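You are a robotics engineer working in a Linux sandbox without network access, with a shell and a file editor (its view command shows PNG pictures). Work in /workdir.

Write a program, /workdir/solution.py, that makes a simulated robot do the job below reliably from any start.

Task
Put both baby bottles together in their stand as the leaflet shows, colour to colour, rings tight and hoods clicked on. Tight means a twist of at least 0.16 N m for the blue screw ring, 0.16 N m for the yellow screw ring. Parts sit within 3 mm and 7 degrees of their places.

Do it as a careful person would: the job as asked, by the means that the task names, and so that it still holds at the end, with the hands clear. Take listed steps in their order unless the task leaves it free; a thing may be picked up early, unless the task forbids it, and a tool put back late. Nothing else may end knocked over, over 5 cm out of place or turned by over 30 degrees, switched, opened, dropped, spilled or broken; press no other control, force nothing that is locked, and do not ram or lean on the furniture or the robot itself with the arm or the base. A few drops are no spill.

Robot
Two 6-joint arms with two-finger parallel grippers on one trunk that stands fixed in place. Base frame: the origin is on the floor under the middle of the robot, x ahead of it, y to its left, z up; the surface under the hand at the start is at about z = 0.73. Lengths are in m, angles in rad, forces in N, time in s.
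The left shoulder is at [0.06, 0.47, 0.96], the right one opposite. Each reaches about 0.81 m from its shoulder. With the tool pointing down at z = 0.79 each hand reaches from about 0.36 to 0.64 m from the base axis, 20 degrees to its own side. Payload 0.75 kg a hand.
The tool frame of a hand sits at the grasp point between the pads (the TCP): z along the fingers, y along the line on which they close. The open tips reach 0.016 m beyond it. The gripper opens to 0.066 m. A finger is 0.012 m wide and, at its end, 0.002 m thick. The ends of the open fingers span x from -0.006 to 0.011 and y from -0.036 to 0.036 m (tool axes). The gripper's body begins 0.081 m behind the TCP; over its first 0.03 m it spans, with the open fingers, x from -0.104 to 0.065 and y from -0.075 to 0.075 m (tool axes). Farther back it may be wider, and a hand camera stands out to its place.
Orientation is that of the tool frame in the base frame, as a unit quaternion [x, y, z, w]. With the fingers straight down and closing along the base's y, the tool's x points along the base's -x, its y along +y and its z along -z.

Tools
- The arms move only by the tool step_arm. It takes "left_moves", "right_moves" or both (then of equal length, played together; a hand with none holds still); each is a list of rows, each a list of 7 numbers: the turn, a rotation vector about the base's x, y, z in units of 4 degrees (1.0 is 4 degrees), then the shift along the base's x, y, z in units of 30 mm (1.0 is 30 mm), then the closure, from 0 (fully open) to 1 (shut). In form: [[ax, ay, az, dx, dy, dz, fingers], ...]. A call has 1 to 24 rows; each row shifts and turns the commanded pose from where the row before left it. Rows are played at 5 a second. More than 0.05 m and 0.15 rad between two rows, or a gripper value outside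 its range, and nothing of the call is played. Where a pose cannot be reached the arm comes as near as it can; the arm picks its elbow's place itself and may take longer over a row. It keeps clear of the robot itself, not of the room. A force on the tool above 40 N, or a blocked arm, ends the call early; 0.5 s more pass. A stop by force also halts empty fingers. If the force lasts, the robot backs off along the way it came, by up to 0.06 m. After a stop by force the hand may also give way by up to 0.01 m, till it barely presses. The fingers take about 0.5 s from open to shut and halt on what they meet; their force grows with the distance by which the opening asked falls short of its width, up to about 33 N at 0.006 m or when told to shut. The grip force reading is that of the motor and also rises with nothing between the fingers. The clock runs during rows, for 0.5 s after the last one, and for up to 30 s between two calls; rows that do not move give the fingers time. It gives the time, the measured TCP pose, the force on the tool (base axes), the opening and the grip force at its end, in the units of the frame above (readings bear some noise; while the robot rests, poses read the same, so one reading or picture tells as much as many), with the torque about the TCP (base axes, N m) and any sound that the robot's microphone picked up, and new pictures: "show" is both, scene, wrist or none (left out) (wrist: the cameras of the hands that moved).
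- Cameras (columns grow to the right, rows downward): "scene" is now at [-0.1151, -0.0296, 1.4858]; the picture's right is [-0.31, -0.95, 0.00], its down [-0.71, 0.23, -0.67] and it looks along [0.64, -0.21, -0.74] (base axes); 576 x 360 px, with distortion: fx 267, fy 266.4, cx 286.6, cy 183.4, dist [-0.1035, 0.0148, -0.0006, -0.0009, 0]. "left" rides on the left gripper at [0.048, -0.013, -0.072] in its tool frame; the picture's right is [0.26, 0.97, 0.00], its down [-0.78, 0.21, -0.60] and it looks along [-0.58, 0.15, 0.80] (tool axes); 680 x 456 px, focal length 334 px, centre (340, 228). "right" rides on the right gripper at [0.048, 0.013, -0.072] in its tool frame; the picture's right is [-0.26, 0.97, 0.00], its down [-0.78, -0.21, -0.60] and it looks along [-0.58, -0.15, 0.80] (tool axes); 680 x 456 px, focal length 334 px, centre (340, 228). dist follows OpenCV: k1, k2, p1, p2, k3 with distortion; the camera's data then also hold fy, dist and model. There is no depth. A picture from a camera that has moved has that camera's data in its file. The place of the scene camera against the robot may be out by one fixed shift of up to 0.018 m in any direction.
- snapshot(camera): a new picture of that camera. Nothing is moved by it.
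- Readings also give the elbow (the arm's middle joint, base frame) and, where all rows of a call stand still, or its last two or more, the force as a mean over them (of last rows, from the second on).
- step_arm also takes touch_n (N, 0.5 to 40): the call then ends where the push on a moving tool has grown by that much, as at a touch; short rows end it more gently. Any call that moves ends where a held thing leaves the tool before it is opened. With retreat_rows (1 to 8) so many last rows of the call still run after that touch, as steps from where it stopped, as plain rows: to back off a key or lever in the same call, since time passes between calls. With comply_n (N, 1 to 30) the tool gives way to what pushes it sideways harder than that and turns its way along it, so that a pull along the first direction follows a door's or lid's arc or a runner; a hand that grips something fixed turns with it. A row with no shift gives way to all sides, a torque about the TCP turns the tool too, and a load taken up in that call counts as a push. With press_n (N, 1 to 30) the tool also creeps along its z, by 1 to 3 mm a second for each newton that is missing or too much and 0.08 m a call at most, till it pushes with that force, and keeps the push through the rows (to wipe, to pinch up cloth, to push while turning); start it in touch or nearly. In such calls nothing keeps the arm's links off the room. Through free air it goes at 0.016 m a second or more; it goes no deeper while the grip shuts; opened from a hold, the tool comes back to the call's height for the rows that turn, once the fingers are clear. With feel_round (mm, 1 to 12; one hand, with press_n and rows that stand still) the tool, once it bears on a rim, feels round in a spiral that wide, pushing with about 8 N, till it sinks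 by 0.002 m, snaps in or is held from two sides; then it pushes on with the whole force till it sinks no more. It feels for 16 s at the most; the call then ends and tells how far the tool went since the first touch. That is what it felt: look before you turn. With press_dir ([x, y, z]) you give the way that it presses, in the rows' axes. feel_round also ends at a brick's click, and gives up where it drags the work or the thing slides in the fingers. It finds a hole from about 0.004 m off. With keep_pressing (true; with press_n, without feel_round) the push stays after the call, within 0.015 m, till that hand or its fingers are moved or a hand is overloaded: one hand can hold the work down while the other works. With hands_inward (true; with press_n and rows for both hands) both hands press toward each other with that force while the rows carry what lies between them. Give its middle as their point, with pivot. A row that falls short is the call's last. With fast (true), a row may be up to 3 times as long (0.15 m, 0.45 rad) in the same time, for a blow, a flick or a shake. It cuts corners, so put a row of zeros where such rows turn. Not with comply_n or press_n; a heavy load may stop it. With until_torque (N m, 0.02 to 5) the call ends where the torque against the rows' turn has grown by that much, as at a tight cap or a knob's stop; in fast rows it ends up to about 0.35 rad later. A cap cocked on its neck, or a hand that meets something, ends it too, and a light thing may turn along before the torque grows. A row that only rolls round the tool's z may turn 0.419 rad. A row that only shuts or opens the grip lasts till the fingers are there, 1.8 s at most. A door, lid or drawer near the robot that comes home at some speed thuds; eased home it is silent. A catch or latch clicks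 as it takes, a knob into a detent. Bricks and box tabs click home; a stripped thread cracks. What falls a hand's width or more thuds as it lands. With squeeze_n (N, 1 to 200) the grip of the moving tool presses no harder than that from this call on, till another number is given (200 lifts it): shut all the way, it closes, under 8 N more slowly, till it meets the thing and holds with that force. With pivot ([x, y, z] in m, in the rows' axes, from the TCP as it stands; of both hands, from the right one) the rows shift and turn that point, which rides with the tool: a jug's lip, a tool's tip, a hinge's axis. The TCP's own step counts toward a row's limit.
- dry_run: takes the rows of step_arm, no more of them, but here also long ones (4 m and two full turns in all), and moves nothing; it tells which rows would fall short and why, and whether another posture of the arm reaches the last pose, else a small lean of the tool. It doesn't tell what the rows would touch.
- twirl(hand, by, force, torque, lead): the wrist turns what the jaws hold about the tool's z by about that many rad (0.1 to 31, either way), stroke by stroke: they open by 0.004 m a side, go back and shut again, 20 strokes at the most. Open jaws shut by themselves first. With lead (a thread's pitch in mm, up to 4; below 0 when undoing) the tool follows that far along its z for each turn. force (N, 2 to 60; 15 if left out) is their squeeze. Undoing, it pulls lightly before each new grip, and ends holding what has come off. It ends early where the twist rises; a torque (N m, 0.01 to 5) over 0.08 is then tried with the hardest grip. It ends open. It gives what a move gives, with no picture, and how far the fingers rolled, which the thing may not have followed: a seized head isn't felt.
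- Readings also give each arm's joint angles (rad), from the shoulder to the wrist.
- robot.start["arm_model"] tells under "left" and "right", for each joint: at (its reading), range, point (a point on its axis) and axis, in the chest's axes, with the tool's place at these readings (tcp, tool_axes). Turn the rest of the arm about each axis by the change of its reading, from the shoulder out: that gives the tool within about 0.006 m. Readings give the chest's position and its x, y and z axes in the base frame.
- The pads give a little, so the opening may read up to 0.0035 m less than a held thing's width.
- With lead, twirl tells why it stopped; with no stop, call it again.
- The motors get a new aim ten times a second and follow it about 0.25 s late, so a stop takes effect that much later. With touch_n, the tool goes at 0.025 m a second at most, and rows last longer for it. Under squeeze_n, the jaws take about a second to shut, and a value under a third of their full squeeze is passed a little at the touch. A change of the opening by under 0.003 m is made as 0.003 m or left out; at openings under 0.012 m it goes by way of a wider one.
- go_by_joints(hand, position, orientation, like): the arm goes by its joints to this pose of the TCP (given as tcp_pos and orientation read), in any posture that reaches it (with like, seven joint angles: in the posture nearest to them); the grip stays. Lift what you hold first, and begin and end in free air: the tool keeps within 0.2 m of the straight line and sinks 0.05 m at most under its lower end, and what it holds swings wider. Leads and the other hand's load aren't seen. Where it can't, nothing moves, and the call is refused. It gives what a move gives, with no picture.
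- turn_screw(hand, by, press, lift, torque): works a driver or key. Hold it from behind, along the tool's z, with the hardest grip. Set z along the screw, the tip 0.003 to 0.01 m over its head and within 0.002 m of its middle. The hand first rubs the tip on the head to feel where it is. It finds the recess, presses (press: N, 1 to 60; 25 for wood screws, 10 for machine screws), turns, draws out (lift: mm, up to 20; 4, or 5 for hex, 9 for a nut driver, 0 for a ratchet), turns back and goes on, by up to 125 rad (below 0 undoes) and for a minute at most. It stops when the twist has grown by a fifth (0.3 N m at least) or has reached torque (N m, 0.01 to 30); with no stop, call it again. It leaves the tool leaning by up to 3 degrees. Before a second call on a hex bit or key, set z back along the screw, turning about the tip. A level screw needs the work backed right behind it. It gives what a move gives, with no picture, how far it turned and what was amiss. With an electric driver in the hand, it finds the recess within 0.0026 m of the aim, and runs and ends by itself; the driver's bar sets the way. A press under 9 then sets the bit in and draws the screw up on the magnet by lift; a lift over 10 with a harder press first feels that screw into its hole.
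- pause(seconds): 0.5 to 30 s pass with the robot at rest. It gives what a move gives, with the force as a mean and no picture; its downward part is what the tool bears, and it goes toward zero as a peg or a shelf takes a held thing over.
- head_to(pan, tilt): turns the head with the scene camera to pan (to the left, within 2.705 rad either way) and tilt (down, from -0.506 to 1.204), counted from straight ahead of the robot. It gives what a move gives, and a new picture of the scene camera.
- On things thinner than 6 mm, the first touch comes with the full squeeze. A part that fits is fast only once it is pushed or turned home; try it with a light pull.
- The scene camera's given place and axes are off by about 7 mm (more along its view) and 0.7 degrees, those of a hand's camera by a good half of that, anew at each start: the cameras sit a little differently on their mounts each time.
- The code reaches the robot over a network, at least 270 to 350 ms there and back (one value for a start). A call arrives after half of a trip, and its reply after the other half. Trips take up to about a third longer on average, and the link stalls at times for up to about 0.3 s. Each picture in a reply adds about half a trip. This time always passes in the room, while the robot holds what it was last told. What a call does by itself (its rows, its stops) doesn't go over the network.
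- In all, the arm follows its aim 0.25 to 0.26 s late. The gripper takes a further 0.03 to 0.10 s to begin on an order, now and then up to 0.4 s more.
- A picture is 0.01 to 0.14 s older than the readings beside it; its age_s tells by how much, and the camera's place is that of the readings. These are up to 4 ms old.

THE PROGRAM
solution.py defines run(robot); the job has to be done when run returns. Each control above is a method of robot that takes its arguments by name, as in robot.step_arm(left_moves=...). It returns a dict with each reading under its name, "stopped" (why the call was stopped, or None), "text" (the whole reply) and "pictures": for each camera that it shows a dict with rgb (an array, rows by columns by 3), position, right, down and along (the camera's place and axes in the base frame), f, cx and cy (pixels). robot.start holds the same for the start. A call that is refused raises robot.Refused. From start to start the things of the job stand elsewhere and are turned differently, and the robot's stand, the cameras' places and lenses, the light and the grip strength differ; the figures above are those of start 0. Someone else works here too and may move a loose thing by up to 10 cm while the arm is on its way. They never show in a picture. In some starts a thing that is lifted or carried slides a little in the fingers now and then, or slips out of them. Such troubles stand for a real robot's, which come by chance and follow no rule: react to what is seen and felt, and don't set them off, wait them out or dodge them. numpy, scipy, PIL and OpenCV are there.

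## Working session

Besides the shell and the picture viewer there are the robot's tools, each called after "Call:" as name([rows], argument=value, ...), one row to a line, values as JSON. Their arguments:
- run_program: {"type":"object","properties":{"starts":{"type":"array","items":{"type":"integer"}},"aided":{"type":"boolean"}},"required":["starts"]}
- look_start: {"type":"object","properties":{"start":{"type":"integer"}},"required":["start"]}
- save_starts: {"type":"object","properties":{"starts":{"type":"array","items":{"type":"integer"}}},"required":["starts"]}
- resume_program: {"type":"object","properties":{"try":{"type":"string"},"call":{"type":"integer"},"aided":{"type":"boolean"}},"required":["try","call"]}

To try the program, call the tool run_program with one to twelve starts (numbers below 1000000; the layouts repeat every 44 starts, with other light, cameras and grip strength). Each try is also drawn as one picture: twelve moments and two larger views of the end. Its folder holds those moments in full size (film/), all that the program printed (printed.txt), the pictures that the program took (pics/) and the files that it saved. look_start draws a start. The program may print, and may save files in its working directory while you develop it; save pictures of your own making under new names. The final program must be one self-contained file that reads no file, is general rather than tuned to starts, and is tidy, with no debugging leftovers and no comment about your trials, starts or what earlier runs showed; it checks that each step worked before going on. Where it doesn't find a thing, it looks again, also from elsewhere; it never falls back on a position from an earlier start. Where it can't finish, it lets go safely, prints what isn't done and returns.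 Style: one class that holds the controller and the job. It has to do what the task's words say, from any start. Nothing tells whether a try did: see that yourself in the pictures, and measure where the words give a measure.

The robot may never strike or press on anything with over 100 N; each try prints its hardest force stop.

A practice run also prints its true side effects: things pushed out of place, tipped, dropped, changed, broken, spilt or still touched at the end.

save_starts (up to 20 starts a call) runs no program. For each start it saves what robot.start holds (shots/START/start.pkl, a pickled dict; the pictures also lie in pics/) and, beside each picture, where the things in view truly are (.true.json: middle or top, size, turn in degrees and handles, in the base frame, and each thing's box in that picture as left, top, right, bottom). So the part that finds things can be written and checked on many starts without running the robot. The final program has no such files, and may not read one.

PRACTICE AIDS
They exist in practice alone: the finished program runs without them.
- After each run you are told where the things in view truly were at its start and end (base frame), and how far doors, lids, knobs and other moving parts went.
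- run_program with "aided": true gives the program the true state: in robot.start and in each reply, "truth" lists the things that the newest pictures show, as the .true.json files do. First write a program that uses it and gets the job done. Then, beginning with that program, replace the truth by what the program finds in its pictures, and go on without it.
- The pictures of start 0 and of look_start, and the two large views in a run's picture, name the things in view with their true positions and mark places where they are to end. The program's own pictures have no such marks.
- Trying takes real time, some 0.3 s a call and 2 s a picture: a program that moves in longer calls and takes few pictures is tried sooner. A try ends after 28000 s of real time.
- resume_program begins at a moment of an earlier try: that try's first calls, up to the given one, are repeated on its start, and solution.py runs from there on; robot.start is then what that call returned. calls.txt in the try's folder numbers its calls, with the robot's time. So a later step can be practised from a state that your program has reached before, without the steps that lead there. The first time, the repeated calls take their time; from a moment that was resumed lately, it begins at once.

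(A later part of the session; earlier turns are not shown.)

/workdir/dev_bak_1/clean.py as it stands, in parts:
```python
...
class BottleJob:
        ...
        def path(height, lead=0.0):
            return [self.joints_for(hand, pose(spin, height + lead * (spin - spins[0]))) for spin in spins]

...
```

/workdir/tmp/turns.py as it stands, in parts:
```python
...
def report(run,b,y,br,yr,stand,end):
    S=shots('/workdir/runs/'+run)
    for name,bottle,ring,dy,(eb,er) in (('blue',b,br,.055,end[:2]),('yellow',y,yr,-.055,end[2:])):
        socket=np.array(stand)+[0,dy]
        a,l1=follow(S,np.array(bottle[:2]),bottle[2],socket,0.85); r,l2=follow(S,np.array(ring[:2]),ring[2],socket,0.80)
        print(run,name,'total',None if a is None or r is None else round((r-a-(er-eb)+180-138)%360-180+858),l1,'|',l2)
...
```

Call:
run_program(starts=[125,127,128,131,132,133,134,135,136,137])

```text
start 125: the program ran to its end; ended at 1424 s after 558 calls; force stops 0; side effects: none; picture: runs/087_start125/film.png
truly, at the start (base frame, m): blue baby bottle middle [0.468, 0.17, 0.796], turned 103.0 degrees; bottle teat middle [0.54, -0.274, 0.764], turned -177.0 degrees; yellow baby bottle middle [0.477, -0.172, 0.796], turned 114.0 degrees; bottle teat middle [0.566, 0.002, 0.764], turned -179.0 degrees; blue screw ring middle [0.306, -0.118, 0.75], turned 4.0 degrees; blue bottle hood middle [0.358, 0.214, 0.764], turned 80.0 degrees; yellow screw ring middle [0.34, 0.087, 0.75], turned 135.0 degrees; yellow bottle hood middle [0.321, -0.04, 0.764], turned 31.0 degrees; bottle stand middle [0.45, -0.015, 0.759], turned -90.0 degrees; green draining board middle [0.42, -0.015, 0.735], turned -90.0 degrees; bottle leaflet middle [0.736, -0.038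, 0.863], turned -89.0 degrees
truly, at the end (base frame, m): blue baby bottle middle [0.448, 0.04, 0.804], turned 49.0 degrees; yellow baby bottle middle [0.448, -0.07, 0.804], turned 89.0 degrees; blue screw ring middle [0.448, 0.04, 0.859], turned -127.0 degrees; blue bottle hood middle [0.448, 0.04, 0.887], turned 79.0 degrees; yellow screw ring middle [0.448, -0.07, 0.859], turned -57.0 degrees; yellow bottle hood middle [0.448, -0.07, 0.887], turned 17.0 degrees
The blue ring is tight after some 848 degrees; its twist has grown by 0.23 N m.
The yellow ring is tight after some 861 degrees; its twist has grown by 0.26 N m.
The blue hood has clicked on.
The yellow hood has clicked on.
Both bottles are together in the stand.

start 127: the program ran to its end; ended at 1810 s after 719 calls; force stops 0; side effects: none; picture: runs/087_start127/film.png
truly, at the start (base frame, m): blue baby bottle middle [0.548, 0.165, 0.796], turned 115.0 degrees; bottle teat middle [0.318, -0.008, 0.764], turned -91.0 degrees; yellow baby bottle middle [0.452, -0.326, 0.786], turned 45.0 degrees; bottle teat middle [0.324, 0.069, 0.764], turned -75.0 degrees; blue screw ring middle [0.352, -0.254, 0.75], turned -175.0 degrees; blue bottle hood middle [0.565, -0.082, 0.764], turned 174.0 degrees; yellow screw ring middle [0.307, 0.187, 0.75], turned -97.0 degrees; yellow bottle hood middle [0.437, -0.212, 0.764], turned -42.0 degrees; bottle stand middle [0.45, -0.015, 0.759], turned -90.0 degrees; green draining board middle [0.42, -0.015, 0.735], turned -90.0 degrees; bottle leaflet middle [0.725, -0.077, 0.863], turned -92.0 degrees
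truly, at the end (base frame, m): blue baby bottle middle [0.444, 0.04, 0.804], turned 82.0 degrees; yellow baby bottle middle [0.446, -0.07, 0.804], turned 26.0 degrees; blue screw ring middle [0.444, 0.04, 0.859], turned 48.0 degrees; blue bottle hood middle [0.444, 0.04, 0.887], turned 144.0 degrees; yellow screw ring middle [0.446, -0.07, 0.859], turned 49.0 degrees; yellow bottle hood middle [0.446, -0.07, 0.887], turned -45.0 degrees
Trouble: the tan teat isn't seen clearly in the fingers
The ring stalls at about 796 degrees and is backed off.
The ring stalls at about 722 degrees and is backed off.
The blue ring is tight after some 861 degrees; its twist has grown by 0.32 N m.
The yellow ring is tight after some 861 degrees; its twist has grown by 0.36 N m.
The blue hood has clicked on.
The yellow hood has clicked on.
Both bottles are together in the stand.

start 128: the program ran to its end; ended at 1290 s after 517 calls; force stops 0; side effects: none; picture: runs/087_start128/film.png
truly, at the start (base frame, m): blue baby bottle middle [0.546, 0.142, 0.796], turned -38.0 degrees; bottle teat middle [0.335, 0.061, 0.764], turned -83.0 degrees; yellow baby bottle middle [0.413, -0.244, 0.796], turned 14.0 degrees; bottle teat middle [0.396, 0.138, 0.764], turned -59.0 degrees; blue screw ring middle [0.318, -0.181, 0.75], turned -95.0 degrees; blue bottle hood middle [0.312, 0.222, 0.764], turned 55.0 degrees; yellow screw ring middle [0.309, 0.137, 0.75], turned -104.0 degrees; yellow bottle hood middle [0.343, -0.061, 0.764], turned -144.0 degrees; bottle stand middle [0.45, -0.015, 0.759], turned -90.0 degrees; green draining board middle [0.42, -0.015, 0.735], turned -90.0 degrees; bottle leaflet middle [0.731, 0.085, 0.863], turned -89.0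 degrees
truly, at the end (base frame, m): blue baby bottle middle [0.449, 0.039, 0.804], turned -99.0 degrees; bottle teat middle [0.447, -0.072, 0.878], turned -114.0 degrees; yellow baby bottle middle [0.448, -0.071, 0.804], turned -8.0 degrees; blue screw ring middle [0.449, 0.039, 0.859], turned 91.0 degrees; blue bottle hood middle [0.449, 0.039, 0.887], turned 45.0 degrees; yellow screw ring middle [0.448, -0.071, 0.859], turned 74.0 degrees; yellow bottle hood middle [0.448, -0.071, 0.887], turned -38.0 degrees
The blue ring is tight after some 874 degrees; its twist has grown by 0.29 N m.
The yellow ring is tight after some 848 degrees; its twist has grown by 0.34 N m.
The blue hood has clicked on.
The yellow hood has clicked on.
Both bottles are together in the stand.

start 131: the program ran to its end; ended at 2262 s after 900 calls; force stops 2, the hardest at 41 N; side effects: none; picture: runs/087_start131/film.png
truly, at the start (base frame, m): blue baby bottle middle [0.323, 0.103, 0.796], turned 151.0 degrees; bottle teat middle [0.428, -0.18, 0.764], turned -98.0 degrees; yellow baby bottle middle [0.52, -0.206, 0.796], turned -78.0 degrees; bottle teat middle [0.354, 0.181, 0.764], turned -171.0 degrees; blue screw ring middle [0.549, -0.065, 0.75], turned 165.0 degrees; blue bottle hood middle [0.43, 0.217, 0.764], turned 90.0 degrees; yellow screw ring middle [0.329, -0.159, 0.75], turned 163.0 degrees; yellow bottle hood middle [0.371, -0.284, 0.764], turned 113.0 degrees; bottle stand middle [0.45, -0.015, 0.759], turned -90.0 degrees; green draining board middle [0.42, -0.015, 0.735], turned -90.0 degrees; bottle leaflet middle [0.74, -0.046, 0.863], turned -79.0 degrees
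truly, at the end (base frame, m): blue baby bottle middle [0.446, 0.036, 0.804], turned -19.0 degrees; bottle teat middle [0.45, -0.075, 0.878], turned -98.0 degrees; yellow baby bottle middle [0.45, -0.074, 0.804], turned -78.0 degrees; blue screw ring middle [0.446, 0.036, 0.859], turned -107.0 degrees; blue bottle hood middle [0.446, 0.036, 0.887], turned 74.0 degrees; yellow screw ring middle [0.45, -0.074, 0.859], turned 3.0 degrees; yellow bottle hood middle [0.45, -0.074, 0.887], turned 135.0 degrees
Trouble: the left arm stopped short: out of reach
The ring stalls at about 722 degrees and is backed off.
The ring stalls at about 722 degrees and is backed off.
The blue ring is tight after some 848 degrees; its twist has grown by 0.24 N m.
The ring stalls at about 722 degrees and is backed off.
The ring stalls at about 690 degrees and is backed off.
Trouble: the right arm stopped short: stopped in row 5 (right hand): the force on the tool passed its limit at 41 N (the readings are from after the stop); the commanded pose is now the measured one
The ring stalls at about 722 degrees and is backed off.
The ring stalls at about 690 degrees and is backed off.
The ring stalls at about 690 degrees and is backed off.
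The ring stalls at about 722 degrees and is backed off.
Trouble: the right arm stopped short: stopped in row 3 (right hand): the force on the tool passed its limit at 40 N (the readings are from after the stop); the commanded pose is now the measured one
The yellow ring is stuck, perhaps short of its seat, after some 835 degrees; its twist has grown by 0.31 N m.
The blue hood has clicked on.
The yellow hood has clicked on.
Not done: make sure that the yellow ring is tight

start 132: the program ran to its end; ended at 1260 s after 515 calls; force stops 0; side effects: none; picture: runs/087_start132/film.png
truly, at the start (base frame, m): blue baby bottle middle [0.466, -0.013, 0.796], turned -61.0 degrees; bottle teat middle [0.339, -0.103, 0.764], turned 94.0 degrees; yellow baby bottle middle [0.465, -0.388, 0.796], turned 48.0 degrees; bottle teat middle [0.551, -0.147, 0.764], turned -139.0 degrees; blue screw ring middle [0.313, -0.388, 0.75], turned 42.0 degrees; blue bottle hood middle [0.43, 0.067, 0.764], turned 90.0 degrees; yellow screw ring middle [0.333, -0.008, 0.75], turned 71.0 degrees; yellow bottle hood middle [0.431, -0.49, 0.754], turned 66.0 degrees; green draining board middle [0.42, -0.165, 0.735], turned -90.0 degrees; bottle stand middle [0.45, -0.165, 0.759], turned -90.0 degrees
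truly, at the end (base frame, m): blue baby bottle middle [0.448, -0.112, 0.804], turned -97.0 degrees; yellow baby bottle middle [0.446, -0.223, 0.804], turned 34.0 degrees; bottle teat middle [0.446, -0.223, 0.878], turned 118.0 degrees; blue screw ring middle [0.448, -0.112, 0.859], turned -90.0 degrees; blue bottle hood middle [0.448, -0.112, 0.887], turned 72.0 degrees; yellow screw ring middle [0.446, -0.223, 0.859], turned -125.0 degrees; yellow bottle hood middle [0.446, -0.223, 0.887], turned 98.0 degrees
Trouble: the blue ring isn't where it was
The blue ring is tight after some 848 degrees; its twist has grown by 0.30 N m.
The yellow ring is tight after some 848 degrees; its twist has grown by 0.37 N m.
The blue hood has clicked on.
The yellow hood has clicked on.
Both bottles are together in the stand.

start 133: the program ran to its end; ended at 1942 s after 742 calls; force stops 0; side effects: none; picture: runs/087_start133/film.png
truly, at the start (base frame, m): blue baby bottle middle [0.429, -0.172, 0.796], turned -128.0 degrees; bottle teat middle [0.335, -0.182, 0.764], turned -79.0 degrees; yellow baby bottle middle [0.54, -0.058, 0.796], turned 168.0 degrees; bottle teat middle [0.554, 0.034, 0.764], turned 157.0 degrees; blue screw ring middle [0.547, -0.175, 0.75], turned -160.0 degrees; blue bottle hood middle [0.409, 0.138, 0.764], turned -177.0 degrees; yellow screw ring middle [0.33, 0.121, 0.75], turned 137.0 degrees; yellow bottle hood middle [0.464, -0.333, 0.754], turned 120.0 degrees; bottle stand middle [0.45, -0.015, 0.759], turned -90.0 degrees; green draining board middle [0.42, -0.015, 0.735], turned -90.0 degrees
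truly, at the end (base frame, m): blue baby bottle middle [0.445, 0.04, 0.804], turned -117.0 degrees; yellow baby bottle middle [0.447, -0.07, 0.804], turned 123.0 degrees; blue screw ring middle [0.445, 0.04, 0.859], turned 93.0 degrees; blue bottle hood middle [0.445, 0.04, 0.887], turned 160.0 degrees; yellow screw ring middle [0.447, -0.07, 0.859], turned -54.0 degrees; yellow bottle hood middle [0.447, -0.07, 0.887], turned 151.0 degrees
The ring stalls at about 722 degrees and is backed off.
The ring stalls at about 722 degrees and is backed off.
The ring stalls at about 690 degrees and is backed off.
The ring stalls at about 722 degrees and is backed off.
The blue ring is tight after some 887 degrees; its twist has grown by 0.29 N m.
The yellow ring is tight after some 861 degrees; its twist has grown by 0.25 N m.
The blue hood has clicked on.
The yellow hood has clicked on.
Both bottles are together in the stand.

start 134: the program ran to its end; ended at 1653 s after 649 calls; force stops 0; side effects: none; picture: runs/087_start134/film.png
truly, at the start (base frame, m): blue baby bottle middle [0.554, -0.03, 0.796], turned -142.0 degrees; bottle teat middle [0.306, -0.074, 0.764], turned 68.0 degrees; yellow baby bottle middle [0.476, -0.168, 0.796], turned 111.0 degrees; bottle teat middle [0.331, 0.056, 0.764], turned 71.0 degrees; blue screw ring middle [0.515, -0.259, 0.75], turned -61.0 degrees; blue bottle hood middle [0.43, 0.217, 0.764], turned 90.0 degrees; yellow screw ring middle [0.323, 0.223, 0.75], turned -40.0 degrees; yellow bottle hood middle [0.385, -0.238, 0.764], turned 79.0 degrees; green draining board middle [0.42, -0.015, 0.735], turned -90.0 degrees; bottle stand middle [0.45, -0.015, 0.759], turned -90.0 degrees
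truly, at the end (base frame, m): blue baby bottle middle [0.454, 0.039, 0.804], turned -164.0 degrees; bottle teat middle [0.449, -0.071, 0.878], turned -116.0 degrees; yellow baby bottle middle [0.449, -0.07, 0.804], turned -60.0 degrees; blue screw ring middle [0.454, 0.039, 0.859], turned 166.0 degrees; blue bottle hood middle [0.454, 0.039, 0.887], turned 75.0 degrees; yellow screw ring middle [0.449, -0.07, 0.859], turned -57.0 degrees; yellow bottle hood middle [0.449, -0.07, 0.887], turned 91.0 degrees
Trouble: the tan teat isn't where it was
The blue ring is tight after some 861 degrees; its twist has grown by 0.29 N m.
The ring stalls at about 722 degrees and is backed off.
The ring stalls at about 722 degrees and is backed off.
The ring stalls at about 809 degrees and is backed off.
The yellow ring is tight after some 848 degrees; its twist has grown by 0.32 N m.
The blue hood has clicked on.
The yellow hood has clicked on.
Both bottles are together in the stand.

start 135: the program ran to its end; ended at 1452 s after 569 calls; force stops 0; side effects: none; picture: runs/087_start135/film.png
truly, at the start (base frame, m): blue baby bottle middle [0.312, 0.1, 0.796], turned -92.0 degrees; bottle teat middle [0.406, -0.318, 0.754], turned 158.0 degrees; yellow baby bottle middle [0.479, -0.208, 0.796], turned 21.0 degrees; bottle teat middle [0.327, 0.013, 0.764], turned -150.0 degrees; blue screw ring middle [0.359, -0.193, 0.75], turned -89.0 degrees; blue bottle hood middle [0.374, 0.22, 0.764], turned -162.0 degrees; yellow screw ring middle [0.42, 0.146, 0.75], turned -179.0 degrees; yellow bottle hood middle [0.314, -0.074, 0.764], turned -2.0 degrees; green draining board middle [0.42, -0.015, 0.735], turned -90.0 degrees; bottle stand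 middle [0.45, -0.015, 0.759], turned -90.0 degrees
truly, at the end (base frame, m): blue baby bottle middle [0.449, 0.04, 0.804], turned -139.0 degrees; yellow baby bottle middle [0.449, -0.069, 0.804], turned -3.0 degrees; blue screw ring middle [0.449, 0.04, 0.859], turned 32.0 degrees; blue bottle hood middle [0.449, 0.04, 0.887], turned -159.0 degrees; yellow screw ring middle [0.449, -0.069, 0.859], turned -171.0 degrees; yellow bottle hood middle [0.449, -0.069, 0.887], turned -18.0 degrees
The blue ring is tight after some 861 degrees; its twist has grown by 0.24 N m.
The yellow ring is tight after some 861 degrees; its twist has grown by 0.28 N m.
The blue hood has clicked on.
The yellow hood has clicked on.
Both bottles are together in the stand.

start 136: the program ran to its end; ended at 1583 s after 624 calls; force stops 0; side effects: none; picture: runs/087_start136/film.png
truly, at the start (base frame, m): blue baby bottle middle [0.441, 0.143, 0.796], turned -94.0 degrees; bottle teat middle [0.54, 0.024, 0.764], turned -167.0 degrees; yellow baby bottle middle [0.547, -0.123, 0.796], turned -180.0 degrees; bottle teat middle [0.31, 0.026, 0.764], turned -5.0 degrees; blue screw ring middle [0.338, -0.073, 0.75], turned 86.0 degrees; blue bottle hood middle [0.351, 0.224, 0.764], turned 70.0 degrees; yellow screw ring middle [0.353, 0.1, 0.75], turned -70.0 degrees; yellow bottle hood middle [0.497, -0.258, 0.764], turned 166.0 degrees; bottle stand middle [0.45, -0.015, 0.759], turned -90.0 degrees; green draining board middle [0.42, -0.015, 0.735], turned -90.0 degrees; bottle leaflet middle [0.725, 0.034, 0.863], turned -88.0 degrees
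truly, at the end (base frame, m): blue baby bottle middle [0.448, 0.042, 0.804], turned -157.0 degrees; yellow baby bottle middle [0.446, -0.068, 0.804], turned 161.0 degrees; blue screw ring middle [0.448, 0.042, 0.859], turned -102.0 degrees; blue bottle hood middle [0.448, 0.042, 0.887], turned 69.0 degrees; yellow screw ring middle [0.446, -0.068, 0.859], turned 120.0 degrees; yellow bottle hood middle [0.446, -0.068, 0.887], turned -178.0 degrees
The ring stalls at about 835 degrees and is backed off.
The blue ring is tight after some 861 degrees; its twist has grown by 0.29 N m.
The yellow ring is tight after some 861 degrees; its twist has grown by 0.20 N m.
The blue hood has clicked on.
The yellow hood has clicked on.
Both bottles are together in the stand.

start 137: the program ran to its end; ended at 1545 s after 619 calls; force stops 0; side effects: none; picture: runs/087_start137/film.png
truly, at the start (base frame, m): blue baby bottle middle [0.55, 0.053, 0.796], turned -131.0 degrees; bottle teat middle [0.36, -0.313, 0.759], turned 142.0 degrees; yellow baby bottle middle [0.335, -0.092, 0.796], turned -109.0 degrees; bottle teat middle [0.352, 0.039, 0.764], turned 154.0 degrees; blue screw ring middle [0.402, -0.209, 0.75], turned 130.0 degrees; blue bottle hood middle [0.481, 0.163, 0.764], turned -36.0 degrees; yellow screw ring middle [0.33, 0.215, 0.75], turned -113.0 degrees; yellow bottle hood middle [0.499, -0.284, 0.764], turned -152.0 degrees; bottle stand middle [0.45, -0.015, 0.759], turned -90.0 degrees; green draining board middle [0.42, -0.015, 0.735], turned -90.0 degrees
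truly, at the end (base frame, m): blue baby bottle middle [0.448, 0.039, 0.804], turned -96.0 degrees; bottle teat middle [0.448, -0.071, 0.878], turned -126.0 degrees; yellow baby bottle middle [0.448, -0.071, 0.804], turned -173.0 degrees; blue screw ring middle [0.448, 0.039, 0.859], turned 112.0 degrees; blue bottle hood middle [0.448, 0.039, 0.887], turned -40.0 degrees; yellow screw ring middle [0.448, -0.071, 0.859], turned 39.0 degrees; yellow bottle hood middle [0.448, -0.071, 0.887], turned -122.0 degrees
Trouble: the blue ring isn't where it was
The ring stalls at about 722 degrees and is backed off.
The blue ring is tight after some 925 degrees; its twist has grown by 0.28 N m.
The yellow ring is tight after some 861 degrees; its twist has grown by 0.26 N m.
The blue hood has clicked on.
The yellow hood has clicked on.
Both bottles are together in the stand.
```

```bash
cd /workdir && md5sum solution.py dev/final_v4.py
```

```text
bf4fc04aa2ece74e387578f82d9455b4  solution.py
bf4fc04aa2ece74e387578f82d9455b4  dev/final_v4.py
```

```bash
cd /workdir && cat > tmp/turns4.py <<'E'
import sys; sys.path.insert(0,'/workdir/tmp')
from turns import report
S=(.45,-.015)
report('087_start125',(.468,.17,103),(.477,-.172,114),(.306,-.118,4),(.34,.087,135),S,(49,-127,89,-57))
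report('087_start127',(.548,.165,115),(.452,-.326,45),(.352,-.254,-175),(.307,.187,-97),S,(82,48,26,49))
report('087_start128',(.546,.142,-38),(.413,-.244,14),(.318,-.181,-95),(.309,.137,-104),S,(-99,91,-8,74))
report('087_start131',(.323,.103,151),(.52,-.206,-78),(.549,-.065,165),(.329,-.159,163),S,(-19,-107,-78,3))
report('087_start132',(.466,-.013,-61),(.465,-.388,48),(.313,-.388,42),(.333,-.008,71),(.45,-.165),(-97,-90,34,-125))
report('087_start133',(.429,-.172,-128),(.54,-.058,168),(.547,-.175,-160),(.33,.121,137),S,(-117,93,123,-54))
report('087_start134',(.554,-.03,-142),(.476,-.168,111),(.515,-.259,-61),(.323,.223,-40),S,(-164,166,-60,-57))
report('087_start135',(.312,.1,-92),(.479,-.208,21),(.359,-.193,-89),(.42,.146,-179),S,(-139,32,-3,-171))
report('087_start136',(.441,.143,-94),(.547,-.123,-180),(.338,-.073,86),(.353,.1,-70),S,(-157,-102,161,120))
report('087_start137',(.55,.053,-131),(.335,-.092,-109),(.402,-.209,130),(.33,.215,-113),S,(-96,112,-173,39))
E
python3 tmp/turns4.py; md5sum solution.py dev/final_v4.py
```

```text
087_start125 blue total 842  123->135 |  278->291
087_start125 yellow total 857  164->176 |  417->427
087_start127 blue total None  90->101 |  306->309 lost
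087_start127 yellow total 857  131->142 |  535->537 558->567
087_start128 blue total 862  91->103 |  243->255
087_start128 yellow total 848  133->144 |  364->376
087_start131 blue total None  120->132 |  88->91 lost
087_start131 yellow total 865  160->174 |  533->543
087_start132 blue total None  87->99 |  lost
087_start132 yellow total 857  127->139 |  364->377
087_start133 blue total None  117->131 |  271->274 lost
087_start133 yellow total None  157->167 |  lost
087_start134 blue total 862  79->90 |  249->253 275->287
087_start134 yellow total 867  119->132 |  398->402 423->434
087_start135 blue total 869  80->95 |  246->250 271->286
087_start135 yellow total 854  125->138 |  410->413 435->444
087_start136 blue total 860  123->134 |  279->290
087_start136 yellow total 856  169->180 |  452->467
087_start137 blue total None  86->99 |  251->255 lost
087_start137 yellow total 848  128->141 |  447->449 472->481
bf4fc04aa2ece74e387578f82d9455b4  solution.py
bf4fc04aa2ece74e387578f82d9455b4  dev/final_v4.py
```

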